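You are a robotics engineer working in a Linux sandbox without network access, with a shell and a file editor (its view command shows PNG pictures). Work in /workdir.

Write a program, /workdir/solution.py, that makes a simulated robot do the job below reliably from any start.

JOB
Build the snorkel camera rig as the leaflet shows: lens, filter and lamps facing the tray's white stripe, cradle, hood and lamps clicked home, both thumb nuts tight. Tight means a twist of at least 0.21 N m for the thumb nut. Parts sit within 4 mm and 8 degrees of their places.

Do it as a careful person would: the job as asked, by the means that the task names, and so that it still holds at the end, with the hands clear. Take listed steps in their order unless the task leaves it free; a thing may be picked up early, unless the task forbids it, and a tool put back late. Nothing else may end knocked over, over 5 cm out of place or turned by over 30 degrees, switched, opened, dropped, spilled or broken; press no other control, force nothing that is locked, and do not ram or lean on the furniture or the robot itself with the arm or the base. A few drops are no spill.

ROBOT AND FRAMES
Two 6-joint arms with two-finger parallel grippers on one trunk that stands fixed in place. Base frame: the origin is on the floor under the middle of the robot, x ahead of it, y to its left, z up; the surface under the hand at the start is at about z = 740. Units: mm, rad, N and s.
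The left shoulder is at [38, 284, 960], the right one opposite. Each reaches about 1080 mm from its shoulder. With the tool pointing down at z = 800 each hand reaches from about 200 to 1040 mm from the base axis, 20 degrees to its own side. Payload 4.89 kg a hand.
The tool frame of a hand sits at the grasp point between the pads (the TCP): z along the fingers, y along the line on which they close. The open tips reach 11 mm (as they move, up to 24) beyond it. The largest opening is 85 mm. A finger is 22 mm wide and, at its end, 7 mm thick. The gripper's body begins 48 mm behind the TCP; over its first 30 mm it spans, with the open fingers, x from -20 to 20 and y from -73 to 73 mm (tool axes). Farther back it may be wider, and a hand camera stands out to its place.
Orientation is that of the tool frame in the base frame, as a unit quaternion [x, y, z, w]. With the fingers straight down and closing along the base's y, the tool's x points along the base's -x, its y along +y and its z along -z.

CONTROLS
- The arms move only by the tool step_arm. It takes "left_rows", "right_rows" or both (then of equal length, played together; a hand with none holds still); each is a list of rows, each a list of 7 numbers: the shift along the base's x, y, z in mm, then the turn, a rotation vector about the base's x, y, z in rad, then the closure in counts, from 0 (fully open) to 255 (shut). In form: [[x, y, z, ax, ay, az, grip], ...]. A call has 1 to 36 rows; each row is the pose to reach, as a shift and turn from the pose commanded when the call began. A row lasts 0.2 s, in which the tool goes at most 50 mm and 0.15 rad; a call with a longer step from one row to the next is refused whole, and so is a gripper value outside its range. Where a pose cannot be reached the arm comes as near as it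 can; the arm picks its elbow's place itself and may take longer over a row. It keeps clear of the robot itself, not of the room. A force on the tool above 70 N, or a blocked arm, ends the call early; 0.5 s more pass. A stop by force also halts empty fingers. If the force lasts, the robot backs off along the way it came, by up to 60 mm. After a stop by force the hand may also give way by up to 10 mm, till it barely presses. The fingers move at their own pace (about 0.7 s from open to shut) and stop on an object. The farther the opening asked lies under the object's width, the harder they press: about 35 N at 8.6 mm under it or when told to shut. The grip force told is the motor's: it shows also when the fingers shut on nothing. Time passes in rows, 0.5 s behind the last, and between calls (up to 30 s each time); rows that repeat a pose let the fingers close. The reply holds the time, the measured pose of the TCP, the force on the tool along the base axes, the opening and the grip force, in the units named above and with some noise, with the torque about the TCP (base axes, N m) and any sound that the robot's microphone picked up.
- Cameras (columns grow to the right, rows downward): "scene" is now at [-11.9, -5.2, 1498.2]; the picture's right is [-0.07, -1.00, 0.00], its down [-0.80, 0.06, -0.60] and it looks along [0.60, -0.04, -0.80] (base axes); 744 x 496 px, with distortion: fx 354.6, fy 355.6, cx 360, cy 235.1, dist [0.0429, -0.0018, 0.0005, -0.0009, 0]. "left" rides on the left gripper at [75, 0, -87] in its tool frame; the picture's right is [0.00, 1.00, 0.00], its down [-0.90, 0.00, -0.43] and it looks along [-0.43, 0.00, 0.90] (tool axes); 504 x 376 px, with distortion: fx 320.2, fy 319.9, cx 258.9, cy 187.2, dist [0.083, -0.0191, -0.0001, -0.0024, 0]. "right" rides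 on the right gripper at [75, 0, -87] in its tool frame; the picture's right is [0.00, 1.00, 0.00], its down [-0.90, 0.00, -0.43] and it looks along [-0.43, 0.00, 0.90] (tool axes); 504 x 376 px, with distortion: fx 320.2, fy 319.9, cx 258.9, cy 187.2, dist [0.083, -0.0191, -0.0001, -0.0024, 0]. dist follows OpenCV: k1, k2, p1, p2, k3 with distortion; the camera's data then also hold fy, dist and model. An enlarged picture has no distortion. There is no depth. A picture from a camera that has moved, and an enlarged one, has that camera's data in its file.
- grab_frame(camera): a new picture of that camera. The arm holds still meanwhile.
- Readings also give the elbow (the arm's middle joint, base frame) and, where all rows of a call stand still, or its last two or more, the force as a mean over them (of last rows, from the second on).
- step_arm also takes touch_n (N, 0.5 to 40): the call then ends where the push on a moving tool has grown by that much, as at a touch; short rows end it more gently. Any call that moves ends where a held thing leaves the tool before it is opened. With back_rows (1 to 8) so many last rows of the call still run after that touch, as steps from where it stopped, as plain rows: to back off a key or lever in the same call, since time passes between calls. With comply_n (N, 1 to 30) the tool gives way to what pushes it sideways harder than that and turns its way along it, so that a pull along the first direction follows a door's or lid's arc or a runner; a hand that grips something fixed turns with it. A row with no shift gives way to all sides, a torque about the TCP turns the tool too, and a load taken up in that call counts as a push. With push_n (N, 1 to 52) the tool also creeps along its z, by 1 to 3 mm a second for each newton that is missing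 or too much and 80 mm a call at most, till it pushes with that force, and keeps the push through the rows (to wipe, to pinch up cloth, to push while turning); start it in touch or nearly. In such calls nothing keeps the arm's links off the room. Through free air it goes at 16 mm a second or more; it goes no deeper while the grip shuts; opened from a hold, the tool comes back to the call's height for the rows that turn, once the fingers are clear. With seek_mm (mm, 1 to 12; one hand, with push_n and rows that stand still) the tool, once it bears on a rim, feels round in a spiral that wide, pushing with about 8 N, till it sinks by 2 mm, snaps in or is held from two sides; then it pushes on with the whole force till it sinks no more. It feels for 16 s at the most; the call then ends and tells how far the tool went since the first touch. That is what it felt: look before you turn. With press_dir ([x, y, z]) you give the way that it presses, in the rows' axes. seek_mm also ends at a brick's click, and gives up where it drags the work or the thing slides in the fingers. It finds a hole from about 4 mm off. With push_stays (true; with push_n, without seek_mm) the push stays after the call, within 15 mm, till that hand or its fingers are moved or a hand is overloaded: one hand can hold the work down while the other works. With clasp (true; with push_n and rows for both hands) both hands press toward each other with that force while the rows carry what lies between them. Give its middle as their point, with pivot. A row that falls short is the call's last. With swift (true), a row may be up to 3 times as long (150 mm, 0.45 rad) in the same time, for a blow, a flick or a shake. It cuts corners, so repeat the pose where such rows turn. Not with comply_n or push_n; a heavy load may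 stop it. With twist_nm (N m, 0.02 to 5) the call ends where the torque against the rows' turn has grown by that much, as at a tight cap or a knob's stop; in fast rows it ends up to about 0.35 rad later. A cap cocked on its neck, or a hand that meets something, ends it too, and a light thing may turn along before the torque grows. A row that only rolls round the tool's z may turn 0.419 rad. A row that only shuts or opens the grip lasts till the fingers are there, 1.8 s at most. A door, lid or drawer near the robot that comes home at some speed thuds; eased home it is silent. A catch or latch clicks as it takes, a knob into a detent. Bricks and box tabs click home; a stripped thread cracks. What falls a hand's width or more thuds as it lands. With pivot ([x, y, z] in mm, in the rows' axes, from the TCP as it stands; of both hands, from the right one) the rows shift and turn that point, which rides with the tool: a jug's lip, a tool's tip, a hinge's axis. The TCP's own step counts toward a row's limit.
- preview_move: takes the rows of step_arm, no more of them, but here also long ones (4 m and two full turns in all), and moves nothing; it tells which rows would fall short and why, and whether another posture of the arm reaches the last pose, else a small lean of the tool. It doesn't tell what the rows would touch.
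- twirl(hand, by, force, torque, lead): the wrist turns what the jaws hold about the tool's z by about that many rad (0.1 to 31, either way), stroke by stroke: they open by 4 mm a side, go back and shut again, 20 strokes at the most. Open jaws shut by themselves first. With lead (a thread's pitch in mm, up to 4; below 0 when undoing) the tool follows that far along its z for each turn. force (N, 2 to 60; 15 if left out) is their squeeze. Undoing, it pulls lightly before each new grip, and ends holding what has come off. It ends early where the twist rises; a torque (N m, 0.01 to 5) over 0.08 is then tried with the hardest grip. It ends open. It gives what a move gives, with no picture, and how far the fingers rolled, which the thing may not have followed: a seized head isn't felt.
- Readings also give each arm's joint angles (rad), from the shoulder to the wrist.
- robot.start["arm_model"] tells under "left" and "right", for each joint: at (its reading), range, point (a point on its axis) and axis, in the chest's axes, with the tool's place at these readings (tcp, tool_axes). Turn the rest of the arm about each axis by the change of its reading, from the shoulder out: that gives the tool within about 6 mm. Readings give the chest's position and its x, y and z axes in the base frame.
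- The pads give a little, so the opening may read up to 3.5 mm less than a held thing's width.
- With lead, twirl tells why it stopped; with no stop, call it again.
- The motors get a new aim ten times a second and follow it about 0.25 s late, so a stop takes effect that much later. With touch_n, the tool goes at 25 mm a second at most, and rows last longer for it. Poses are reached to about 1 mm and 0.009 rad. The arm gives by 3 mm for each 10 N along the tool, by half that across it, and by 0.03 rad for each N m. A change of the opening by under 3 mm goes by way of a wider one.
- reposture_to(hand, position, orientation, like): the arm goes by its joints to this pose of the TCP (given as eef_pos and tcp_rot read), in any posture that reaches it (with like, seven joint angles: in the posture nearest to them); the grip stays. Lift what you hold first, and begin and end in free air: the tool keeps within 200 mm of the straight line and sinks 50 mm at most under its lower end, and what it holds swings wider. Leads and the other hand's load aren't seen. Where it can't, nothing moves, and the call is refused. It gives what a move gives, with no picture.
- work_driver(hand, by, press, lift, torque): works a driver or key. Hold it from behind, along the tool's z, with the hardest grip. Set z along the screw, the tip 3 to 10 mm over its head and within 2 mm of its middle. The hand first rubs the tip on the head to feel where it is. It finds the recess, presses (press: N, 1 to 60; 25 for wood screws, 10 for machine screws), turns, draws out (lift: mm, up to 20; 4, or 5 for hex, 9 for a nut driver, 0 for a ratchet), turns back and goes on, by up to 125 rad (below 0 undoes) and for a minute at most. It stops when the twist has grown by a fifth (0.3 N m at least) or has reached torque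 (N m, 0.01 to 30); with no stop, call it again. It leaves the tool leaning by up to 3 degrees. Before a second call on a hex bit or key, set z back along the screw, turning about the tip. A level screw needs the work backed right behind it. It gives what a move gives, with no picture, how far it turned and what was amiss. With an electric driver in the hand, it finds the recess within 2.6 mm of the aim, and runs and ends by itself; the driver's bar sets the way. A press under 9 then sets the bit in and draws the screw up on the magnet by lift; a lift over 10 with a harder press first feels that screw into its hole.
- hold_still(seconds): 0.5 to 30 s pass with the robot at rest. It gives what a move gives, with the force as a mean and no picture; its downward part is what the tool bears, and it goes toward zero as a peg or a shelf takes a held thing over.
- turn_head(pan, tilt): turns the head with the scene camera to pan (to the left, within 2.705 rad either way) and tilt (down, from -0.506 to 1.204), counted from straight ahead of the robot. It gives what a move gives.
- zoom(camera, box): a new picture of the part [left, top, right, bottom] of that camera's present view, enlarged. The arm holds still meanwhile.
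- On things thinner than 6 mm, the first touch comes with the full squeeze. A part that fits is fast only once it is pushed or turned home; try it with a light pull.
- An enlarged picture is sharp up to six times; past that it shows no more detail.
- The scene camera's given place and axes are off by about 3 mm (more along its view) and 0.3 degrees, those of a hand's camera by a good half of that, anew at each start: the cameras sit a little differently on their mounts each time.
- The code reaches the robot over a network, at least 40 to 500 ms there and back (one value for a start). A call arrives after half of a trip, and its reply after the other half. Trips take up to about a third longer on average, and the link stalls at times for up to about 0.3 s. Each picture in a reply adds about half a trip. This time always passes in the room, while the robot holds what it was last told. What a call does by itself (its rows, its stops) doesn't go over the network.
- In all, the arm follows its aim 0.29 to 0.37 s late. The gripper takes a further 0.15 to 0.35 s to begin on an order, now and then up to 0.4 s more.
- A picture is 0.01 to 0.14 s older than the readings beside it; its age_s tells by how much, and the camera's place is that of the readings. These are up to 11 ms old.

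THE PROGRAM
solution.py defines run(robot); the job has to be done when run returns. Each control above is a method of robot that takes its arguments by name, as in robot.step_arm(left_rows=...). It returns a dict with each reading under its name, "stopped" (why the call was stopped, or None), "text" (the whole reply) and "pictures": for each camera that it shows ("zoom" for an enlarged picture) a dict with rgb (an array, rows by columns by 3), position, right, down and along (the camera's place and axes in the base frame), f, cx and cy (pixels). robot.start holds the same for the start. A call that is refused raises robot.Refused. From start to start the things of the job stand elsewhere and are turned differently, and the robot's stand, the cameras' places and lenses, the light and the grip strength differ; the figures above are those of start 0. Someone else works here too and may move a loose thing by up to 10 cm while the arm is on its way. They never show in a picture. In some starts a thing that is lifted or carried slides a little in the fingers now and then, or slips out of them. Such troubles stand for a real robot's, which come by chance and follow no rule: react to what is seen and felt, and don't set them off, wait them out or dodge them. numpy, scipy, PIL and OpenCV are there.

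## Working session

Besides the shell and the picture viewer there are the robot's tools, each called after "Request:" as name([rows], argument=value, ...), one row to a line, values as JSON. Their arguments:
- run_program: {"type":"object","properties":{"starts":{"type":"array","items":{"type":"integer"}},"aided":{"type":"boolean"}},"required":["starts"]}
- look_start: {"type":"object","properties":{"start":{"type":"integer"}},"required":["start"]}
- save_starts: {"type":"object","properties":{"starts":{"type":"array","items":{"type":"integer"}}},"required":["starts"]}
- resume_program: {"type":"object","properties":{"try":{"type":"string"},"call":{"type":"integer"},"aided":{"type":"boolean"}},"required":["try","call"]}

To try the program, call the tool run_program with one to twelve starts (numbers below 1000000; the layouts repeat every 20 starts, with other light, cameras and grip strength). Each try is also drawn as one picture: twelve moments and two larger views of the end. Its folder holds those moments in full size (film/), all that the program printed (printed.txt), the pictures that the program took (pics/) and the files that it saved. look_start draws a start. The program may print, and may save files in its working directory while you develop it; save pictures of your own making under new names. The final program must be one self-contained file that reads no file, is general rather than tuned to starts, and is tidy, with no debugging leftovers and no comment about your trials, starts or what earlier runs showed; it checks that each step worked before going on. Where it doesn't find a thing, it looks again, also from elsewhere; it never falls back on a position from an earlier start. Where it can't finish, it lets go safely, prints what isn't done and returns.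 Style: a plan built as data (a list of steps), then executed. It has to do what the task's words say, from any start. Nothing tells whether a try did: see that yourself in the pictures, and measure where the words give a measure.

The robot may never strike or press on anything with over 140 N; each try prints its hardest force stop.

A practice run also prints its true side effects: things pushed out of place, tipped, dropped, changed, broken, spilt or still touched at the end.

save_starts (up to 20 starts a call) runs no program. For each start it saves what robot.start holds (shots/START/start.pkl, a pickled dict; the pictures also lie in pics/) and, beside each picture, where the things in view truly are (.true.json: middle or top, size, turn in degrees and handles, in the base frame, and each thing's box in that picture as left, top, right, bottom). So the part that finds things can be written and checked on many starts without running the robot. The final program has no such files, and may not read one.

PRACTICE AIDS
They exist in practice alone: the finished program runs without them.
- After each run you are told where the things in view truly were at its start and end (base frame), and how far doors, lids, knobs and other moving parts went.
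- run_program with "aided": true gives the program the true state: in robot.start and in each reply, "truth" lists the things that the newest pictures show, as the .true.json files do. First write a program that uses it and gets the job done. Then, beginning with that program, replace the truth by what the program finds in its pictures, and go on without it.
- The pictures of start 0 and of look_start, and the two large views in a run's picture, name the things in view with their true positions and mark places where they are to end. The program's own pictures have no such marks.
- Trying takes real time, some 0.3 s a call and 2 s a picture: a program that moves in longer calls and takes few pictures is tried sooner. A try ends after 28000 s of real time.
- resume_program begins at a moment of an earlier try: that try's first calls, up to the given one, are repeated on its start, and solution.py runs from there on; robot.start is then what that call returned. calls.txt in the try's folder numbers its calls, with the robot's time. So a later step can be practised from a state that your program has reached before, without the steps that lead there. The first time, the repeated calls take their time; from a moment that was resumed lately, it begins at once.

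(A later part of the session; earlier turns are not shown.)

```bash
cd /workdir && cat src/70_work.py
```

```text
# ----------------------------------------------------------------------------
# Handling the parts
# ----------------------------------------------------------------------------

RUN_UP = 8.0    # how far behind a part the fingers come down to push it


@dataclass
class Choice:
    effort: float
    hand: Hand = None
    grasp: Grasp = None
    place: np.ndarray = None    # the part's pose, of those that are the same to it, that the grasp refers to


def least(choices):
    return min(choices, key=lambda choice: choice.effort, default=Choice(np.inf))


def direct(picks, puts):
    """The best of the picks whose hand and grasp also serve for putting the part down."""
    return least(replace(picks[key], effort=picks[key].effort + puts[key].effort) for key in picks if key in puts)


class Handler:
    """Picks parts up, carries them and sets them down."""

    def __init__(self, robot):
        self.link, self.world = Link(robot), World()
        self.hands = [Hand(self.link, self.world, side) for side in SIDES]
        self.sight = Sight(self.link, self.world, self.hands)
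        self.attempts = Counter()   # how often each hand and grasp were used in vain

    def reaches(self, part, place, rise=0.0, seating=False):
        """For each hand and grasp, the handiest way to work at the part when it has this pose."""
        choices = {}
        for hand in self.hands:
            space = Space(hand.side, self.world, part)
            for grasp in GRASPS[part.kind]:
                if grasp.seats or not seating:
                    openings = (grasp.parting, grasp.width) if seating else (grasp.opening,)
                    effort, turned = handiest(space, part.kind, [place], inverse(grasp.tool), rise, openings)
                    if effort < np.inf:
                        choices[hand, grasp] = Choice(effort + grasp.cost + max(self.attempts[hand, grasp] - 1, 0), hand, grasp, turned)
        return choices

    def approach(self, hand, part, goal):
        if hand.move(goal, 10, touch_n=7) and hand.place[2, 3] > goal[2, 3] + 3:
            raise Trouble(f"the fingers met something on their way down to the {part.kind}")

    def pick(self, part, choice):
        """Closes a hand on a part."""
        hand, grasp = choice.hand, choice.grasp
        self.attempts[hand, grasp] += 1
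        load = (part.shape, inverse(grasp.tool))
        part.put(choice.place, part.carrier)
        space = Space(hand.side, self.world, part)
        goal = part.place @ grasp.tool
        roomy = [opening for opening in grasp.opening + np.array([4, 10]) if opening <= 85 and space.room(goal, opening) > 3]
        hand.opening = max(roomy, default=grasp.opening)
        above = space.hover(goal, 0, grasp.opening, load)
        self.sight.make_way(hand)
        hand.travel(self.sight.outlook(hand, part.carrier or part, above))
        self.sight.locate_part(hand, part)
        goal = part.place @ grasp.tool
        if (norm(part.place[:3, 3] - choice.place[:3, 3]) > 20
                or Space(hand.side, self.world, part).effort(goal, 0, [grasp.opening], load) == np.inf):
            raise Trouble(f"the {part.kind} has moved")

        depth = part.shape.top(part.place) - self.world.level - space.height(goal, hand.opening)
        near = shifted(goal, (depth + 8) * way_out(goal))
        hand.travel(shifted(near, (above[2, 3] - near[2, 3]) * Z))
        self.approach(hand, part, near)
        self.sight.confirm(hand, part.carrier or part)
        goal = part.place @ grasp.tool
        self.approach(hand, part, goal)
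        hand.follow([goal])
        hand.grip(0)
        if not grasp.narrowest < hand.width < grasp.opening - 3:
            hand.grip(max(hand.width + 8, grasp.parting))
            raise Trouble(f"the fingers did not close on the {part.kind}")
        # The pads centre the part between them and square it up.
        off = inverse(hand.place) @ goal
        part.put(hand.place @ pose(off[:3, 3] * (1, 0, 1), turn_between(np.eye(4), off) * Y) @ load[1], hand)
        hand.grasp = grasp

    def lift(self, hand):
        """Lifts the held part clear of the things that it is on; lets go of it if they hold it fast."""
        part = hand.held
        if hand.space.gap(part.shape, part.place) < 3:
            hand.straighten()
            if hand.tug(hand.headway(9)):
                self.let_go(hand, part.place)
                part.upset = True
                part.question()
                hand.rise(30)
                raise Trouble(f"the {part.kind} is caught")
        hand.rise()

    def bring(self, hand, places, rise):
        """Carries the held part to a hover over the handiest of these poses; gives that pose, and whether the hold showed."""
        part = hand.held
        hand.rise()
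        for _ in range(3):
            held, space = part.local, hand.space
            effort, place = handiest(space, part.kind, places, held, rise, [hand.grasp.parting])
            if effort == np.inf:
                raise Trouble(f"the {hand.side} hand can't put the {part.kind} there")
            hand.travel(space.hover(place @ inverse(held), rise, *hand.bulk))
            shown = self.sight.measure_hold(hand)
            if distance_moved(part.shape, held, part.local) < 5:
                break
        return place, shown

    def lower(self, hand, place, rims, wiggle=0.0):
        """Lowers the held part towards a pose until it bears on something other than a rim."""
        part, goal, seat = hand.held, place @ inverse(hand.held.local), place[2, 3]
        rims = [self.world.level + rim for rim in rims]
        hand.go(shifted(goal, (hand.place[2, 3] - goal[2, 3]) * Z))
        ends = [rim + above for rim in rims for above in (7, 3)] + [seat - 4]
        self.link.heard, rubbed = "", np.inf
        while True:
            heights = [part.place[2, 3]]
            end = max([end for end in ends if end < heights[0] - 2.5], default=seat - 4)
            while heights[-1] > end:
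                slow = any(-8 < heights[-1] - rim < 7 for rim in rims + [seat])
                heights.append(max(heights[-1] - (2 if slow else 5), end))
            turns = [sum(wiggle * np.sin(np.pi / 4 * np.clip(rim - height, 0, 8)) for rim in rims) for height in heights]
            poses = [shifted(goal, (height - seat) * Z) @ pose(turn=turn * Z) for height, turn in zip(heights, turns)]
            if not hand.follow(poses[1:], touch_n=5) and end > seat and part.place[2, 3] < heights[0] - 1:
                continue
            height = part.place[2, 3]
            caught = [rim for rim in rims if abs(rim - height) < 2.3]
            if "snap" in self.link.heard or height < seat + 1.5 or height > rubbed - 2:
                return
            if caught:
                rims.remove(caught[0])
                hand.press(6, seek_mm=2.5)
                if not seat + 1.5 < part.place[2, 3] < caught[0] - 2.3:
                    return
            else:
                rubbed = height
            goal = shifted(goal, (part.place - place)[:3, 3] * (1, 1, 0))

    def let_go(self, hand, place, carrier=None):
        part = hand.held
        part.put(place, carrier)
        part.doubt, part.upset = 0 if carrier else Thing.doubt, not carrier and place[2, 2] < 0.99
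        hand.grip(hand.grasp.parting)

    def set_down(self, hand, places, carrier=None):
        """Sets the held part down in one of these poses, on the table or in the stand."""
        place, _ = self.bring(hand, places, 0)
        self.lower(hand, place, [carrier.shape.high[2]] if carrier else [])
        self.let_go(hand, place, carrier)
        hand.rise(30)

    def put_away(self, hand):
        """Sets the held part down as near to upright as its hold allows."""
        part, stand = hand.held, self.world.stand
        self.lift(hand)
        if part.kind == "filter" and self.sight.face(hand, stand.place[:3, 3], 220, Posture(hand.side, hand.place).swing):
            with suppress(Trouble):
                self.sight.locate(hand, stand)
        lowest = shifted(part.place, -hand.space.height(hand.place, *hand.bulk) * Z)
        as_it_is = [shifted(lowest, (spot - apply(lowest, part.shape.middle)) * (1, 1, 0)) for spot in self.world.free_spots(part, 9)]
        for places, carrier in [*self.world.rests(part), (as_it_is, None)]:
            if handiest(hand.space, part.kind, places, part.local, 0, [hand.grasp.parting])[0] < np.inf:
                self.set_down(hand, places, carrier)
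                part.question()
                return
        raise Trouble(f"there is no place for the {part.kind}")

    def relay(self, part, picks, seatings):
        """Moves a part to where it can be picked up for its seat; tells whether there is such a place."""
        options, (places, carrier) = [], next(self.world.rests(part))
        for place in places:
            there = self.reaches(part, place)
            pick = direct(picks, there)
            options.append((pick.effort + direct(there, seatings).effort, pick, place))
        effort, pick, place = min(options, key=lambda option: option[0], default=(np.inf, None, None))
        if effort < np.inf:
            self.pick(part, pick)
            self.set_down(pick.hand, [place], carrier)
        return effort < np.inf

    def makeshift_picks(self, part, place):
        """The ways to pick up a part that lies anyhow, the best first."""
        picks, grasps = [], makeshift_grasps(part.kind, place)
        for hand in self.hands:
            space = Space(hand.side, self.world, part)
            for grasp in grasps:
                effort = space.effort(place @ grasp.tool, 0, [grasp.opening], (part.shape, inverse(grasp.tool)))
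                if effort < np.inf:
                    picks.append(Choice(effort + grasp.cost, hand, grasp, place))
        return sorted(picks, key=lambda pick: pick.effort)

    def salvage(self, part):
        """Picks a part up as it lies and sets it down in the open, as near to upright as can be; tells whether it could."""
        picks = self.makeshift_picks(part, part.place)
        spaces = {hand: Space(hand.side, self.world, part) for hand in self.hands}
        # After attempts in vain, chance has a say, so that the same one is not made over and over.
        chance = np.random.default_rng(self.attempts[part]).random(len(picks)) * self.attempts[part] / 2
        for places, _ in self.world.rests(part):
            options = []
            for pick, luck in zip(picks, chance):
                grasp = pick.grasp
                effort, _ = handiest(spaces[pick.hand], part.kind, places, inverse(grasp.tool), 0, [grasp.parting, grasp.width])
                if effort < np.inf:
                    options.append(replace(pick, effort=pick.effort + effort + luck))
                if len(options) == 8:
                    break
            if options:
                self.attempts[part] += 1
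                self.pick(part, least(options))
                self.put_away(least(options).hand)
                return True
        return False

    def pushers(self, part, way):
        """Poses of shut fingers just behind a part that is to be pushed this way, low enough not to tip it."""
        shape, place, fingers = part.shape, part.place, jaws(0)
        middle, bottom, top = apply(place, shape.middle), shape.bottom(place), shape.top(place)
        behind = ((middle - apply(place, shape.corners)) @ way).max()
        heights = [height for height in (2.5, 17, 21) if height < min(top - bottom - 4, behind + 3)] or [1.0]
        for height, turn, tilt in itertools.product(heights, ALL_ROUND[::6], (0, 0.35, -0.35, 0.65)):
            T = tool_pose((0, 0, 0), np.arctan2(way[1], way[0]) + turn, tilt)
            T = shifted(T, middle - apply(T, fingertip(0) * Z))
            T = shifted(T, (bottom + height - fingers.bottom(T)) * Z)
            points = apply(T, fingers.points)
            ahead = (points - middle) @ way
            if ahead[points[:, 2] < top + 3].max() < ahead[points[:, 2] < bottom + behind + 12].max(initial=-np.inf) + 1:
                yield shifted(T, -(ahead[points[:, 2] < top + 3].max() + behind + RUN_UP) * way)

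    def shove(self, part):
        """Pushes a part along one of its axes to where it can be picked up; tells whether it could."""
        shape, place, options = part.shape, part.place, []
        spaces = {hand: Space(hand.side, self.world, part) for hand in self.hands}
        gap = partial(spaces[self.hands[0]].gap, shape)
        for axis in np.vstack([place[:3, :3].T, -place[:3, :3].T]):
            way = unit(axis * (1, 1, 0))
            starts = [(spaces[hand].effort(T, 0, [0], None) + 3 * (1 + T[2, 2]), hand, T)
                      for T in (self.pushers(part, way) if abs(axis[2]) < 0.5 else []) for hand in self.hands]
            for distance in range(20, 201, 20):
                there = shifted(place, distance * way)
                starts = [(effort, hand, T) for effort, hand, T in starts
                          if effort < np.inf and spaces[hand].room(shifted(T, (distance + RUN_UP) * way), 0) > 0.3]
                if not starts or gap(there) < min(gap(place), 3) - 1.5 or self.world.inland(apply(there, shape.corners)).min() < 10:
                    break
                there_effort = least(self.makeshift_picks(part, there)).effort + distance / 150
                options += [(effort + there_effort, hand, T, distance, way) for effort, hand, T in starts]
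                if there_effort < 2.5:
                    break
        effort, hand, start, distance, way = min(options, key=lambda option: option[0], default=[np.inf] * 5)
        if effort < np.inf:
            part.question()
            self.sight.make_way(hand)
            hand.grip(0)
            hand.travel(hand.space.hover(start, 0, 0))
            self.approach(hand, part, start)
            hand.move(shifted(start, (distance + RUN_UP) * way), 5, touch_n=12)
            part.put(shifted(place, max((hand.place - start)[:3, 3] @ way - RUN_UP, 0) * way))
            part.question()
            hand.go(shifted(hand.place, -RUN_UP * way))
            hand.rise()
        return effort < np.inf
```

```bash
cd /workdir && cat src/75_build.py src/80_plan.py
```

```text
# ----------------------------------------------------------------------------
# Building
# ----------------------------------------------------------------------------

OVER_RIM = 28.0     # how far over its first rim a part is brought before it is lined up
BY_RELAY = 25.0     # the effort that is counted for setting a part down on the way
TIGHT = 0.3         # N m


@dataclass(frozen=True)
class Step:
    kind: str
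    seats: tuple    # in the tray's frame; every part faces the same way as the tray
    rims: tuple     # heights at which the part may catch on its way down
    finish: str     # "rest", "slide", "click" or "screw"
    holder: str = ""        # the mounted part that has the seat, if it has play on the tray
    wiggle: float = 0.0     # the turn to and fro that helps a long part's far end over a rim

    def rise(self, seat):
        return self.rims[0] - seat[2] + OVER_RIM


class Builder(Handler):
    """Carries out the steps of a plan."""

    # The ways to finish: each tells whether the held part, lowered towards this pose, is home.

    def rest(self, hand, place):
        if 2 < hand.held.place[2, 3] - place[2, 3] < 7:
            hand.press(8)
        return abs(hand.held.place[2, 3] - place[2, 3]) < 3.2

    def slide(self, hand, place):
        """A ring that is well down its post goes the rest of the way by itself."""
        return self.rest(hand, place) or hand.held.place[2, 3] < place[2, 3] + 20

    def click(self, hand, place):
        for force in (10, 20):
            if "snap" not in self.link.heard and hand.held.place[2, 3] < place[2, 3] + 17:
                hand.press(force)
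        return "snap" in self.link.heard or (self.rest(hand, place) and hand.tug())

    def screw(self, hand, place):
        nut = hand.held
        if nut.place[2, 3] > place[2, 3] + 12:
            return False
        if nut.place[2, 3] < place[2, 3] + 3.5 and not hand.tug():
            nut.put(nut.shape.turned(nut.place, np.pi * X), hand)
            raise Trouble("the nut slides over the thread this way up")
        hand.press(4)
        on_axis = shifted(place, (nut.place[2, 3] - place[2, 3]) * Z) @ hand.grasp.tool
        self.let_go(hand, nut.place, self.world.tray)
        hand.centre(on_axis, 0.4)
        for _ in range(7):
            stopped = self.link.call("twirl", hand=hand.side, by=22, force=15, torque=TIGHT, lead=1.0)["stopped"]
            hand.opening = max(hand.width, hand.grasp.parting)
            if stopped and "torque" in stopped:
                return True
        raise Stuck("a nut does not get tight")

    def finish(self, hand, step, place, local):
        """Brings the held part home, lets go and sees that it is seated; False if it is still in the hand."""
        part, tray = hand.held, self.world.tray
        if not getattr(self, step.finish)(hand, place):
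            self.lift(hand)
            return False
        if hand.held:
            self.let_go(hand, part.place, tray)
        part.local = local
        hand.rise(30)
        if not self.sight.is_seated(hand, part):
            part.put(part.place)
            part.upset = True
            part.question()
            raise Trouble(f"the {part.kind} doesn't show at its seat")
        self.attempts.clear()
        self.world.caution = 1.0
        return True

    def seat(self, hand, step, seat):
        """Carries the held part to its seat and mounts it there."""
        tray = self.world.tray
        holder = next((thing for thing in self.world.carried_by(tray) if thing.kind == step.holder), None)
        for _ in range(3):
            place, shown = self.bring(hand, [tray.place @ pose(seat)], step.rise(seat))
            if not shown:
                raise Trouble(f"the {step.kind} doesn't show in the {hand.side} hand")
            local, seen = inverse(tray.place) @ place, self.sight.aim(hand, holder)
            if seen is not None:
                self.lower(hand, seen @ local, step.rims, step.wiggle)
                if self.finish(hand, step, seen @ local, local):
                    return
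            self.sight.measure_tray(hand)
        raise Trouble(f"the {step.kind} does not go onto its seat")

    def seatings(self, part, step, seat):
        return self.reaches(part, self.world.tray.place @ pose(seat), step.rise(seat), True)

    def free_seats(self, step):
        taken = [part.local[:3, 3] for part in self.world.carried_by(self.world.tray) if part.kind == step.kind]
        return [seat for seat in step.seats if all(norm(seat - place) > 20 for place in taken)]

    def resume(self, part, step):
        """Takes hold of a part that lies on its seat, or nearly, and mounts it; tells whether it lay so."""
        local = inverse(self.world.tray.place) @ part.place
        turns = SAME.get(part.kind, (0, np.pi) if part.kind in SLOTS else (0,))
        for seat in self.free_seats(step):
            off = apply(local, part.shape.middle) - part.shape.middle - seat
            if norm(off[:2]) < 4 and off[2] < 12 and local[2, 2] > 0.98 and abs(wrap(heading(local) + turns)).min() < 0.14:
                choice = least(self.seatings(part, step, seat).values())
                if choice.hand:
                    self.link.heard = ""
                    self.pick(part, replace(choice, place=shifted(choice.place, max(off[2], 0) * Z)))
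                    if not self.finish(choice.hand, step, choice.place, inverse(self.world.tray.place) @ choice.place):
                        self.seat(choice.hand, step, seat)
                    return True
        return False

    def choose(self, step):
        """Which part goes to which seat next, with the ways to pick it up and those to seat it."""
        parts, seats = self.world.loose(step.kind), self.free_seats(step)
        picks = {part: self.reaches(part, part.place) for part in parts}
        seatings = {seat: self.seatings(parts[0], step, seat) for seat in seats}
        efforts = {(part, seat): direct(picks[part], seatings[seat]).effort for part in parts for seat in seats}
        pairs = min((list(zip(order, seats)) for order in itertools.permutations(parts)),
                    key=lambda pairs: sum(min(efforts[pair], BY_RELAY) for pair in pairs))
        part, seat = min(pairs, key=efforts.get)
        return part, seat, picks[part], seatings[seat]

    def work_free(self, part):
        """Moves a part that has no way to its seat as it lies; tells whether it could."""
        return not part.carrier and (self.salvage(part) or (self.world.caution <= 0 and self.shove(part)))

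    def advance(self, step):
        """Mounts one part of this step or brings one nearer to that; tells whether there was a way."""
        for part in self.world.loose(step.kind):
            if part.leads or part.place is None:
                self.sight.find_part(part, [self.world.tray.place @ pose(seat) for seat in self.free_seats(step)])
            if part.upset:
                return self.resume(part, step) or self.work_free(part)
            if part.kind not in SAME and not part.carrier and not part.studied:
                self.sight.study(part)
        part, seat, picks, seatings = self.choose(step)
        choice = direct(picks, seatings)
        if choice.effort > BY_RELAY:
            return self.relay(part, picks, seatings) if picks else self.work_free(part)
        self.pick(part, choice)
        self.seat(choice.hand, step, seat)
        return True

    def prepare(self):
        self.sight.calibrate(self.sight.survey())

    def free(self, hand):
        if hand.held:
            self.put_away(hand)
        hand.rise()

    def recover(self):
        """Gets the hands empty and clear, and finds everything anew."""
        for hand in self.hands:
            self.free(hand)
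        self.sight.survey()
        self.sight.measure_tray(self.sight.nearer_hand(self.world.tray.place))

    def do(self, step):
        troubles = 0
        for _ in range(24):
            if not self.free_seats(step) or troubles > 5 or self.world.caution < -1:
                break
            try:
                for part in self.world.loose(step.kind) if troubles > 1 else []:
                    part.question()
                if troubles:
                    self.recover()
                if not self.advance(step):
                    self.world.caution -= 1
                troubles = 0
            except Trouble as trouble:
                print(f"{step.kind}: {trouble}")
                troubles += 1
        if self.free_seats(step):
            raise Stuck(f"found no way to mount the {step.kind}")

    def withdraw(self):
        for hand in self.hands:
            with suppress(Trouble):
                self.free(hand)
            with suppress(Trouble):
                hand.park()
# ----------------------------------------------------------------------------
# The plan, in the leaflet's order
# ----------------------------------------------------------------------------

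def on_posts(kind, height, finish="slide"):
    return Step(kind, tuple((x, 0, height) for x in both(POST_X)), tuple(rim for rim in POST_RIMS if rim > height), finish)


POST_RIMS = (POST_TOP, 136.0)   # the post's end, and the shoulder under its thread
PLAN = [
    Step("cradle", ((0, 0, DECK),), (18.6,), "click"),
    Step("camera", ((-6.5, 0, 24),), (38,), "rest"),
    Step("insert", ((32.3, 0, 24),), (38,), "rest"),
    Step("hood", ((0, 0, 24),), (66, 38), "click"),
    Step("filter", ((RAIL_X, -26.4, 29),), (72.7, 66), "rest", holder="hood"),
    on_posts("weight", DECK),
    on_posts("grip", 26),
    Step("bar", ((0, 0, 98),), POST_RIMS, "rest", wiggle=0.018),
    on_posts("float", 108),
    on_posts("nut", 136, "screw"),
    on_posts("lamp", 155, "click"),
]


def run(robot):
    builder, left = Builder(robot), list(PLAN)
    try:
        builder.prepare()
        while left:
            builder.do(left[0])
            print("done:", left.pop(0).kind)
    except Exception as trouble:
        print(f"stopped: {trouble}. Not done: {', '.join(step.kind for step in left)}")
    finally:
        builder.withdraw()
```

```bash
cd /workdir && cat src/40_world.py src/41_grasps.py
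```

```text
# ----------------------------------------------------------------------------
# What is known of the table, and the room that it leaves to the arms
# ----------------------------------------------------------------------------

CLEAR = 15.0    # least gap to any thing on the way
SAG = 10.0      # more room under a load, which may slide down in the fingers
CRUISE = 85.0   # least height over the table on the way


@dataclass(eq=False)
class Thing:
    kind: str
    local: np.ndarray = None    # its pose in its carrier's frame; None while it is not found
    carrier: object = None      # the stand, the tray or a hand; None for the table
    doubt: float = 3.0          # how much extra room it is given
    studied: bool = False       # whether a close look has told which way it faces
    upset: bool = False         # whether it lies otherwise than upright on the table or in its slot
    leads: tuple = ()           # points round which to look for it, while it is in question how it lies

    @property
    def shape(self):
        return SHAPES[self.kind]

    @property
    def place(self):
        if self.carrier is None:
            return self.local
        return None if self.carrier.place is None else self.carrier.place @ self.local

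    def put(self, place, carrier=None):
        self.carrier, self.local = carrier, place if carrier is None else inverse(carrier.place) @ place

    def question(self):
        if self.place is not None:
            self.leads = (apply(self.place, self.shape.middle), *self.leads)

    def lose(self):
        self.question()
        self.put(None)


class World:
    def __init__(self):
        self.level = 740.0
        self.caution = 1.0      # the share of each thing's doubt that is kept clear
        self.outline = ConvexHull(grid((450, 800), (-450, 450))).equations
        self.leaflet, self.tray, self.stand = Thing("leaflet", doubt=4), Thing("tray"), Thing("stand", doubt=0)
        loose = ["hood", "cradle", "camera"] + [kind for kind in ("lamp", "float", "grip", "weight", "nut") for _ in range(2)]
        self.things = [self.leaflet, self.tray, Thing("bar"), self.stand, *map(Thing, loose),
                       *[Thing(kind, slot, self.stand, 0) for kind, slot in SLOTS.items()]]

    def known(self, *but):
        return [thing for thing in self.things if thing.place is not None and thing not in but]

    def carried_by(self, carrier):
        return [thing for thing in self.things if thing.carrier is carrier]

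    def loose(self, kind):
        return [thing for thing in self.things if thing.kind == kind and thing.carrier is not self.tray]

    def whole(self, thing):
        """The shape of a thing with all that it carries."""
        extra = [solid.moved(part.local) for part in self.carried_by(thing) for solid in part.shape.solids]
        return Shape(*thing.shape.solids, *extra) if extra else thing.shape

    def inland(self, points):
        """How far inside the table's edge these points lie."""
        return -(points[:, :2] @ self.outline[:, :2].T + self.outline[:, 2]).max(1)

    def clearance(self, part):
        """A function that tells how far points lie, in the plane, from all but this part and from the table's edge."""
        taken = cKDTree(np.vstack([apply(thing.place, thing.shape.cloud) for thing in self.known(part)]
                                  + [lead for thing in self.things if thing is not part for lead in thing.leads])[:, :2])
        return lambda points: np.minimum(taken.query(points[:, :2])[0], self.inland(points))

    def free_spots(self, part, count):
        """Open places on the table, those in easy reach of both hands first."""
        spots = grid(np.arange(380, 800, 30.0), np.arange(-390, 391, 30.0), [self.level])
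        free = self.clearance(part)(spots)
        cost, chosen = norm(spots[:, :2] - (540, 0)) - 4 * free.clip(None, part.shape.radius + 80), []
        for _ in range(count):
            chosen.append(spots[cost.argmin()])
            cost[norm(spots - chosen[-1]) < 70] = np.inf
        return chosen

    def slots(self, part):
        """The poses that a part can have in the stand."""
        return [self.stand.place @ SLOTS[part.kind] @ pose(turn=turn * Z) for turn in (0, np.pi) if part.kind in SLOTS]

    def rests(self, part):
        """Gives lists of poses in which a part can be left, with their carrier: upright first, then on an end or a side."""
        shape, spots, clearance = part.shape, self.free_spots(part, 5), self.clearance(part)
        if part.kind == "filter":
            yield self.slots(part), self.stand
        for quarter_turns in [[0 * X], [Y], [2 * X]] if part.kind in ROUND else [[0 * X], [Y, -Y], [X, -X], [2 * X]]:
            lying = [pose(turn=turn * np.pi / 2) @ pose(-shape.middle) for turn in quarter_turns]
            half = abs(lying[0][:3, :3]) @ shape.half
            if half[:2].min() > 0.15 * half[2]:
                yaws = [0] if part.kind in ROUND and abs(lying[0][2, 2]) > 0.5 else ALL_ROUND[::3]
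                places = [pose(spot + half[2] * Z, yaw * Z) @ T for spot in spots for yaw in yaws for T in lying]
                yield [T for T in places if clearance(apply(T, shape.cloud[::7])).min() > 20], None


def glide(side, A, B, step=45.0, turn=0.14):
    """Poses from A (left out) to B along a straight line, turning the way that the wrist allows."""
    first, last = Posture(side, A), Posture(side, B)
    roughly = last.roll + last.swing - first.roll - first.swing
    spin = roughly + wrap(np.arctan2(*B[1::-1, 1]) - np.arctan2(*A[1::-1, 1]) - roughly)
    rest = turn_between(A, pose(turn=-spin * Z) @ B)
    count = int(max(norm(B[:3, 3] - A[:3, 3]) / step, np.hypot(abs(spin) + abs(rest[2]), norm(rest[:2])) / turn)) + 1
    poses = []
    for share in np.arange(1, count + 1) / count:
        T = pose(turn=share * spin * Z) @ pose(turn=share * rest) @ A
        T[:3, 3] = A[:3, 3] + share * (B[:3, 3] - A[:3, 3])
        poses.append(T)
    return poses


class Space:
    """Tells where one hand can be, with the thing that it holds, if any, as (shape, pose in the tool frame)."""

    def __init__(self, side, world, *but):
        self.side, self.level, self.tray = side, world.level, world.tray
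        self.clouds = [(apply(thing.place, thing.shape.cloud), world.caution * thing.doubt) for thing in world.known(*but)]
        self.lows = np.array([points.min(0) for points, _ in self.clouds]).reshape(-1, 3)
        self.highs = np.array([points.max(0) for points, _ in self.clouds]).reshape(-1, 3)

    def near(self, corners, reach):
        """The points and doubts of the things that may come within a reach of the box round these corners."""
        apart = np.maximum(self.lows - corners.max(0), corners.min(0) - self.highs).max(1)
        return [self.clouds[k] for k in np.flatnonzero(apart < reach)]

    def gap(self, shape, T):
        gaps, back = [30], inverse(T)
        for points, doubt in self.near(apply(T, shape.corners), 35):
            local = apply(back, points)
            local = local[(abs(local - shape.middle) < shape.half + 35).all(1)]
            if len(local):
                gaps.append(shape.distance(local).min() - doubt)
        return min(gaps)

    def can_lie(self, shape, T):
        """Whether a shape with this pose is borne by the table or a thing, and not sunk into the table or the tray."""
        height = shape.bottom(T) - self.level
        sunk = height < -7 or self.tray.shape.distance(apply(inverse(self.tray.place) @ T, shape.cloud)).min() < -4.5
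        return not sunk and (height < 4 or self.gap(shape, T) < 5)

    def room(self, T, opening, load=None):
        """The least gap between the hand and the things, up to 30 mm; under zero if the arm can't be there."""
        posture = Posture(self.side, T)
        if posture.spare < 0:
            return posture.spare
        gaps = [self.gap(hand_shape(round(opening)), T), apply(T, LENS_BOX.corners)[:, 2].min() - self.level - 5]
        if load:
            gaps.append(self.gap(load[0], shifted(T @ load[1], -SAG * Z)))
        for a, b, radius in posture.limbs:
            gaps.append(min(a[2], b[2]) - radius - self.level - 10)
            for points, doubt in self.near(np.array([a, b]), radius + 35):
                out = points - a
                out -= (out @ (b - a) / norm(b - a) ** 2).clip(0, 1)[:, None] * (b - a)
                gaps.append(norm(out).min() - doubt - radius)
        return min(gaps)

    def height(self, T, opening, load=None):
        bottom = hand_shape(round(opening)).bottom(T)
        return (min(bottom, load[0].bottom(T @ load[1])) if load else bottom) - self.level

    def hover(self, T, rise, opening, load=None):
        """The lowest pose, at least that far over T, from which the hand may travel; None if there is none."""
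        rise = max(rise, CRUISE - self.height(T, opening, load))
        for above in (shifted(T, (rise + more) * Z) for more in range(0, 141, 15)):
            if self.room(above, opening) < 0:
                break
            if self.room(above, opening, load) >= CLEAR:
                return above
        return None

    def effort(self, T, rise, openings, load):
        """How awkward it is to come straight down to T and to work there; infinite if it can't be done."""
        if T[2, 2] > -0.45 or self.height(T, min(openings)) < -2:
            return np.inf
        opening, room = max(openings), min(self.room(T, opening) for opening in openings)
        above = self.hover(T, rise, opening, load) if room > 0.3 else None
        if above is None:
            return np.inf
        room = min(room, *[self.room(T + share * (above - T), opening) for share in (0.15, 0.35, 0.65)])
        spare = min(Posture(self.side, T).spare, Posture(self.side, above).spare)
        return 8 / (min(room, 25) + 3) + 25 / (spare + 10) + 0.1 * abs(Posture(self.side, T).roll) if room > 0.3 else np.inf

    def route(self, start, goal, opening, load=None):
        """The corners of a free way from start to goal."""
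        ends = (start, goal)
        gap = max(min(CLEAR, *[self.room(T, opening, load) for T in ends]) - 3, 0)
        height = min(CRUISE, *[self.height(T, opening, load) for T in ends]) - 3

        def free(A, B):
            return all(self.room(T, opening, load) >= gap and self.height(T, opening, load) >= height
                       for T in glide(self.side, A, B, 25, 0.12))

        def raised(T, top, inward):
            towards = unit((BASES[self.side] - T[:3, 3]) * (1, 1, 0))
            return shifted(T, max(top - T[2, 3], 0) * Z + inward * towards)

        def at_ease(T):
            out = (wrist_of(T) - BASES[self.side]) * (1, 1, 0)
            return shifted(T, 520 * unit(out) - out)

        ways, long_ways = [[]], []
        for inward, top in itertools.product((0, 50, 130, -80), self.level + np.array([200, 250, 300, 370])):
            A, B = (raised(T, top, inward) for T in ends)
            halfway = [frame((A[:3, 3] + B[:3, 3]) / 2, *T[:3, :3].T) for T in ends]
            ways += [[A, B], [A, *halfway, B]]
            long_ways += [[A, *map(at_ease, [A, B]), B], [A, *map(at_ease, [A, *halfway, B]), B]]
        for way in ways + long_ways:
            legs = list(zip([start, *way], [*way, goal]))
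            if all(free(*leg) for leg in legs):
                return [B for A, B in legs if not (way and np.allclose(A, B))]
        raise NoWay(f"the {self.side} hand has no free way")

    def vantage(self, target, distance, yaw, tilt, opening, load=None):
        """A pose from which the hand's camera faces the target, about as asked; None if there is none."""
        changes = grid(np.radians(np.arange(-180, 180, 20)), (0, -0.25, -0.5), (0, 40, 90, 160))
        for turn, dip, farther in changes[np.argsort(abs(changes) @ (1, 1.5, 0.005), kind="stable")]:
            T = tool_pose(target, yaw + turn, max(tilt + dip, -0.7))
            T = shifted(T, target - apply(T @ LENS_MOUNT, (distance + farther) * Z))
            if (Posture(self.side, T).spare > 15 and self.height(T, opening, load) >= CRUISE
                    and self.room(T, opening, load) >= 25):
                return T
        return None
# ----------------------------------------------------------------------------
# Grasps
# ----------------------------------------------------------------------------

@dataclass(frozen=True, eq=False)
class Grasp:
    tool: np.ndarray    # the tool's pose in the part's frame
    width: float
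    play: float         # least gap between each open finger and the part
    cost: float
    seats: bool         # whether the part can be seated from this grasp

    @property
    def opening(self):
        return self.width + 2 * self.play

    @property
    def narrowest(self):
        """The least opening at which the part may be taken to be held."""
        return max(self.width - 5 if self.seats else 0.7 * self.width, self.width / 2)

    @property
    def parting(self):
        """The opening at which the part is let go."""
        return self.width + 8 if self.seats else self.opening + 2


def pinch(width, floor, yaws, tilts, at=(0, 0), play=3, cost=0.0, seats=True):
    """Grasps with the pads' lowest corner at the height `floor`; yaws and tilts in degrees, the best tilt first."""
    grasps = []
    for yaw, tilt in itertools.product(np.radians(yaws), np.radians(tilts)):
        side = 1 if tilt <= 0 else -1
        T = tool_pose((0, 0, 0), yaw, tilt)
        corner = (*at, floor) - pose(turn=yaw * Z)[:3, 0] * side * 11 * np.cos(tilt) * (1 - abs(tilt) / (np.pi / 4))
        T = shifted(T, corner - apply(T, (11 * side, 0, fingertip(width))))
        grasps.append(Grasp(T, width, play, cost + 2.5 * abs(tilt - np.radians(tilts[0])), seats))
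    return grasps


ACROSS_X, ACROSS_Y, TILTS = (90, -90), (0, 180), (0, 15, -15, 30, -30, -39)
GRASPS = {
    "cradle": pinch(39.6, 11.5, ACROSS_Y, TILTS),
    "camera": pinch(58.4, 20, ACROSS_X, TILTS) + pinch(30.1, 20, ACROSS_Y, TILTS, (0, 0.55), cost=1, seats=False),
    "insert": pinch(31.2, 24, ACROSS_Y, TILTS, (3, 0)),
    "hood": pinch(47.4, 28, ACROSS_Y, (0, 10, -10), (RAIL_X, 0))
    + pinch(54.8, 20, ACROSS_Y, (-30, -20), (RAIL_X, -3.6), cost=1, seats=False),
    "filter": pinch(3, 46.5, ACROSS_Y, TILTS, play=7),
    "weight": pinch(42, 1.5, (0,), (-39,)) + pinch(42, 1.5, (0,), (0, -20), seats=False),
    "grip": pinch(29, 46, (0,), (-39,)) + pinch(29, 46, (0,), (0, -20), seats=False),
    "bar": pinch(28, 1.5, (180,), (0, 12, -12), (50, 0)) + pinch(28, 1.5, (180,), (0, 12, -12), (75, 0), cost=1)
    + pinch(28, 1.5, (0,), (0, -20, -35), cost=1, seats=False),
    "float": pinch(52, 8, (0,), (0, -20, -39)),
    "nut": pinch(30, 1.5, (0,), (0,)) + pinch(30, 1.5, (0,), (-20, -39), cost=1, seats=False),
    "lamp": pinch(35.6, 24, ACROSS_X, TILTS) + pinch(46, 20, ACROSS_Y, TILTS, (0, -2), cost=1, seats=False),
}


def makeshift_grasps(kind, place):
    """Grasps across each axis of a part that lies anyhow, from all slants; if it is askew, also level ones across its corners."""
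    shape, grasps, level = SHAPES[kind], [], squared(kind, place)
    frames = [place, level] if norm(turn_between(place, level)) > 0.25 else [place]
    floor = shape.bottom(place) + min(shape.half.min() - 3, 1.2)    # for a thin part the tips slide on the table
    spins = ALL_ROUND[:6] if kind in ROUND else [0]
    aims = np.outer((0, -40, 40, -75, 75), X) if kind == "bar" else np.outer((0, -0.5, 0.5), shape.half * Z)
    for axes, spin, turn, slant, aim in itertools.product(frames, spins, CUBE_TURNS.as_rotvec(), ALL_ROUND[:6], aims):
        T = axes @ pose(shape.middle + aim, spin * Z) @ pose(turn=turn) @ pose(turn=slant * Y)
        across = apply(inverse(T) @ place, shape.corners)[:, 1]
        if T[2, 2] > -0.45 or abs(T[2, 1]) > (0.14 if kind in ROUND else 0.72) or np.ptp(across) > 72:
            continue
        width = np.ptp(across)
        T = T @ pose((0, (across.min() + across.max()) / 2, 7 - fingertip(width)))
        T = shifted(T, max(floor - jaws(round(width)).bottom(T), 0) * way_out(T))
        points = apply(inverse(T) @ place, shape.cloud)
        touched = points[(abs(points[:, 0]) < 11) & (abs(points[:, 2] - fingertip(width) + 19) < 19), 1]
        if len(touched) and np.ptp(touched) > 0.75 * width and hand_shape(round(width + 4)).distance(points).min() > 0:
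            T = T @ pose((touched.min() + touched.max()) / 2 * Y)
            lever = norm(apply(inverse(T) @ place, shape.middle) - (fingertip(width) - 7) * Z)
            cost = lever / 30 + 1 + T[2, 2] + 2 * abs(T[2, 1]) + 2 * (axes is level)
            grasps.append(Grasp(inverse(place) @ T, np.ptp(touched), width - np.ptp(touched) + 3, cost, False))
    return grasps


def way_out(T):
    """The steepest way up along the pads of a tool, for each mm of height."""
    return (Z - T[2, 1] * T[:3, 1]) / (1 - T[2, 1] ** 2)


def handiest(space, kind, places, held, rise, openings):
    """Of these poses of a part and those that are the same to it, the best for a hand that holds it so, with the effort."""
    places = [place @ pose(turn=turn * Z) for place in places for turn in SAME.get(kind, (0,))]
    options = [(space.effort(T @ inverse(held), rise, openings, (SHAPES[kind], held)), T) for T in places
               if abs(T[2, :3] @ held[1, :3]) < 0.25]   # the fingers are to open sideways
    return min(options, key=lambda option: option[0], default=(np.inf, None))
```

```bash
cd /workdir && cat src/50_hand.py dev/r9.py
```

```text
# ----------------------------------------------------------------------------
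# The hands
# ----------------------------------------------------------------------------

class Link:
    """The robot, with its newest readings."""

    def __init__(self, robot):
        self.robot, self.readings, self.heard = robot, dict(robot.start), ""

    def call(self, control, **arguments):
        try:
            reply = getattr(self.robot, control)(**arguments)
        except self.robot.Refused as refusal:
            raise Trouble(f"{control} was refused: {refusal}") from refusal
        self.readings.update(reply)
        self.heard += " " + str(reply.get("heard", ""))
        return reply

    def zoom(self, camera, low, high):
        """An enlarged picture of what the camera sees between these slopes (right and down over along)."""
        lens = self.robot.start["pictures"][camera]
        box = (np.array([low, high]) * lens["f"] + (lens["cx"], lens["cy"])).clip(0, lens["rgb"].shape[1::-1])
        return self.call("zoom", camera=camera, box=[round(edge) for edge in box.flat])["pictures"]["zoom"]


class Hand:
    def __init__(self, link, world, side):
        self.link, self.world, self.side = link, world, side
        self.opening = 85.0         # as last asked
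        self.grasp = None
        self.mount = np.eye(4)      # the camera's true pose in the frame of its told one
        self.offset = np.zeros(3)   # from this arm's idea of the base frame to the one that both share
        self.biases = []            # of the TCP's readings, against the camera's told places
        self.slack = np.zeros(3)    # from the TCP to its commanded place: the joints move in small jumps
        self.stops = 0              # how many readings that is the mean of

    @property
    def reading(self):
        readings = self.link.readings
        return pose(readings[self.side + "_eef_pos"], Rotation.from_quat(readings[self.side + "_tcp_rot"]).as_rotvec())

    @property
    def place(self):
        return shifted(self.reading, self.offset + (np.mean(self.biases[-8:], 0) if self.biases else 0))

    @property
    def width(self):
        return self.link.readings[self.side + "_gripper_width"]

    @property
    def held(self):
        return next(iter(self.world.carried_by(self)), None)

    @property
    def bulk(self):
        """The opening and the load, as a Space takes them."""
        return (self.width, (self.held.shape, self.held.local)) if self.held else (max(self.width, self.opening), None)

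    @property
    def space(self):
        return Space(self.side, self.world, self.held)

    def follow(self, poses, **options):
        """Takes the tool through these poses; tells whether something stopped it."""
        closure = int(np.clip(round(255 * (1 - self.opening / 85)), 0, 255))
        while poses:
            here = shifted(self.place, self.slack)
            count = 36 if all(norm(turn_between(here, T)) < 2.8 for T in poses[:36]) else 18
            now, poses = poses[:count], poses[count:]
            rows = [[*map(float, T[:3, 3] - here[:3, 3]), *map(float, turn_between(here, T)), closure] for T in now]
            stopped = self.link.call("step_arm", **{self.side + "_rows": rows}, **options)["stopped"]
            miss = (now[-1] - self.place)[:3, 3] * (1, 1, 0)
            steady = norm(rows[-1][:3]) < 60 and norm(miss) < 2.5 and "seek_mm" not in options
            self.stops = min(self.stops + 1, 4) if steady else 0
            self.slack = miss * (1 - 1 / max(self.stops, 1))
            self.check_hold()
            if stopped:
                return "left the tool" not in stopped
        return False

    def check_hold(self):
        part = self.held
        if part and self.width < 0.6 * self.grasp.width:
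            part.put(shifted(part.place, (self.world.level - part.place[2, 3]) * Z))
            part.lose()
            raise Trouble(f"the {part.kind} is no longer in the {self.side} hand")

    def move(self, goal, step=45.0, rest=0, **options):
        return self.follow(glide(self.side, self.place, goal, step) + [goal] * rest, **options)

    def go(self, goal, step=45.0):
        """A straight move through free air."""
        for _ in range(2):
            if self.move(goal, step, rest=1):
                break
            if norm(self.place[:3, 3] - goal[:3, 3]) < 6 and norm(turn_between(self.place, goal)) < 0.05:
                return
        raise Trouble(f"the {self.side} hand did not get to its goal")

    def travel(self, goal):
        for corner in self.space.route(self.place, goal, *self.bulk):
            self.go(corner)

    def centre(self, goal, tolerance):
        """Repeats a small move until the TCP stands that near to the goal's vertical."""
        for _ in range(8):
            self.stops, self.slack = 0, np.zeros(3)
            self.follow([goal])
            if norm((self.place - goal)[:2, 3]) < tolerance:
                return

    def stay(self, rows=1, **options):
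        return self.follow([shifted(self.place, self.slack)] * rows, **options)

    def grip(self, opening):
        self.opening = opening
        self.stay()

    def press(self, force, **options):
        """Pushes straight down; with seek_mm it feels round for the way in."""
        self.stay(3 if options else 10, push_n=force, press_dir=[0, 0, -1], **options)

    def tug(self, by=9.0):
        """Pulls the held part up by this much; tells whether it proved fast, and then eases off again."""
        start, checks = self.place, 0
        for _ in range(8):
            height = self.place[2, 3]
            checked = self.move(shifted(start, by * Z), min(by / 9, 2), touch_n=6)
            checks = checks + 1 if checked and self.place[2, 3] < height + 3 else 0
            self.stay(3)
            if checks > 1 or self.link.readings[self.side + "_ft_force"][2] < -5.5:
                self.move(start, 2)
                return True
            if self.place[2, 3] > start[2, 3] + by - 3:
                break
        return False

    def straighten(self):
        """Raises the low side of a held part that is a little askew, so that it can't lock on a post."""
        part = self.held
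        flat = squared(part.kind, part.place)
        if 0.03 < norm(turn_between(flat, part.place)) < 0.3:
            flat = shifted(flat, (part.shape.top(part.place) - part.shape.top(flat)) * Z)
            self.follow(glide(self.side, self.place, flat @ inverse(part.local), 2, 0.02), touch_n=12)

    def headway(self, least=0.0):
        """How far the hand has to rise before it may travel."""
        space, goal = self.space, shifted(self.place, least * Z)
        while ((space.height(goal, *self.bulk) < CRUISE or space.room(goal, *self.bulk) < CLEAR)
               and Posture(self.side, shifted(goal, 10 * Z)).spare > 0):
            goal = shifted(goal, 10 * Z)
        return goal[2, 3] - self.place[2, 3]

    def rise(self, least=0.0):
        by = self.headway(least)
        if by > 0:
            self.go(shifted(self.place, by * Z), 25)

    def park(self):
        goal = tool_pose((400, 600 * SIDES[self.side], 1080), 0)
        if not np.allclose(self.place, goal, atol=np.array([0.1, 0.1, 0.1, 20])):
            self.travel(goal)

    def look(self, points=None):
        """A view from the hand's camera: all of it, or the part round these points."""
        low, high = np.array([-1.0, -1.0]), np.array([1.0, 1.0])
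        if points is not None:
            local = apply(inverse(self.place @ LENS_MOUNT), points)
            slopes = (local[:, :2] / local[:, 2:].clip(1)).clip((-0.75, -0.57), (0.75, 0.57))
            half = max(*(np.ptp(slopes, axis=0) / 2 + 0.08) / (4, 3), 0.07) * np.array([4, 3])
            low, high = (slopes.min(0) + slopes.max(0)) / 2 + [-half, half]
        view = View(self.link.zoom(self.side, low, high), self.mount)
        self.biases.append((view.told @ inverse(LENS_MOUNT) - self.reading)[:3, 3])
        view.camera = shifted(view.camera, self.offset)
        view.fixtures = [(jaws(round(self.width)), self.place)]
        return view
"""replay inspect (+ salvage planning with 's'): r9.py kinds [s] RUN..."""
import sys,re,time,os; sys.path.insert(0,'dev')
import r1,views,numpy as np,types
m=r1.m
def groups(run):
    L=open('runs/%s/log.txt'%run).read().split('\n')
    for i,l in enumerate(L):
        if l.startswith('> inspect'):
            ns=[]
            for x in L[i+1:]:
                g=re.match(r'  (\d+) look inspect',x)
                if g: ns.append(int(g[1]))
                if x.startswith('    round'): break
            g=re.match(r'    round (\[.*?\])',x)
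            if g and ns: yield l.split()[2],ns,np.array(eval(g[1]))
NAME={'camera':'snorkel'}
class Stop(Exception): pass
def setup(run,kind,ns,target):
    V=[views.load(m,'runs/%s/v%04d.pkl'%(run,n)) for n in ns]
    W=r1.scene(V[0]); B=m.Builder(types.SimpleNamespace(start={})); B.world.__dict__.update(W.__dict__); S=B.sight
    part=min([t for t in W.things if t.kind==kind],key=lambda t:0 if t.place is None else m.norm(t.place[:3,3]-target))
    it=iter(V); h=types.SimpleNamespace(side=V[0].d['side'],look=lambda:next(it)); n=[0]
    def face(*a): n[0]+=1; return n[0]<=len(V)
    S.face=face; S.nearer_hand=lambda T:h
    return B,part,V
if __name__=='__main__':
  for run in [a for a in sys.argv[2:] if a!='s']:
    for kind,ns,target in groups(run):
        if sys.argv[1]!='all' and kind not in sys.argv[1] or ('ONLY' in os.environ and str(ns[0]) not in os.environ['ONLY'].split()): continue
        B,part,V=setup(run,kind,ns,target); t0=time.time(); ok=B.sight.inspect(part,target,[B.world.tray.place@m.pose(s) for st in m.PLAN if st.kind==kind for s in B.free_seats(st)])
        tr=[(t['centre'],t['yaw'],t['tilt']) for t in V[-1].d['truth'] or [] if NAME.get(kind,kind) in t['name'] and m.norm(np.array(t['centre'])-target)<150]
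        print(run,ns[0],kind,ok,*([np.round(m.apply(part.place,part.shape.middle),1),np.round(part.place[2,:3],2),'UPSET' if part.upset else 'home'] if ok else []),tr,'%.0fs'%(time.time()-t0),flush=True)
        if ok and part.upset and 's' in sys.argv:
            def pick(p,c):
                T=c.place@c.grasp.tool; print('    pick',c.hand.side,'effort %.1f w %.1f play %.1f'%(c.effort,c.grasp.width,c.grasp.play),'tool up',np.round(T[2,:3],2),'in part',np.round(c.grasp.tool[:3,3]),np.round(c.grasp.tool[:3,2],1),end=' ')
                for g,(places,_) in enumerate(B.world.rests(p)):
                    e,P=m.handiest(m.Space(c.hand.side,B.world,p),p.kind,places,m.inverse(c.grasp.tool),0,[c.grasp.parting])
                    if e<np.inf: print('-> group',g,'effort %.1f'%e,np.round(P[2,:3]),'tool up',np.round((P@c.grasp.tool)[2,:3],2)); break
                raise Stop
            B.pick=pick; t0=time.time()
            def mw(h): raise Stop
            B.sight.make_way=mw
            try:
                for c in (1,0):
                    B.world.caution=c; print('    salvage',c,B.salvage(part))
                try: print('    shove',B.shove(part))
                except Stop as e:
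                    L=e.__traceback__.tb_next.tb_frame.f_locals; print('    shove',L['hand'].side,L['effort'],np.round(L['start'][:3,3]),np.round(L['start'][2,:3],2),L['distance'],np.round(L['way'],2))
            except Stop: pass
            print('    %.0fs'%(time.time()-t0))
```

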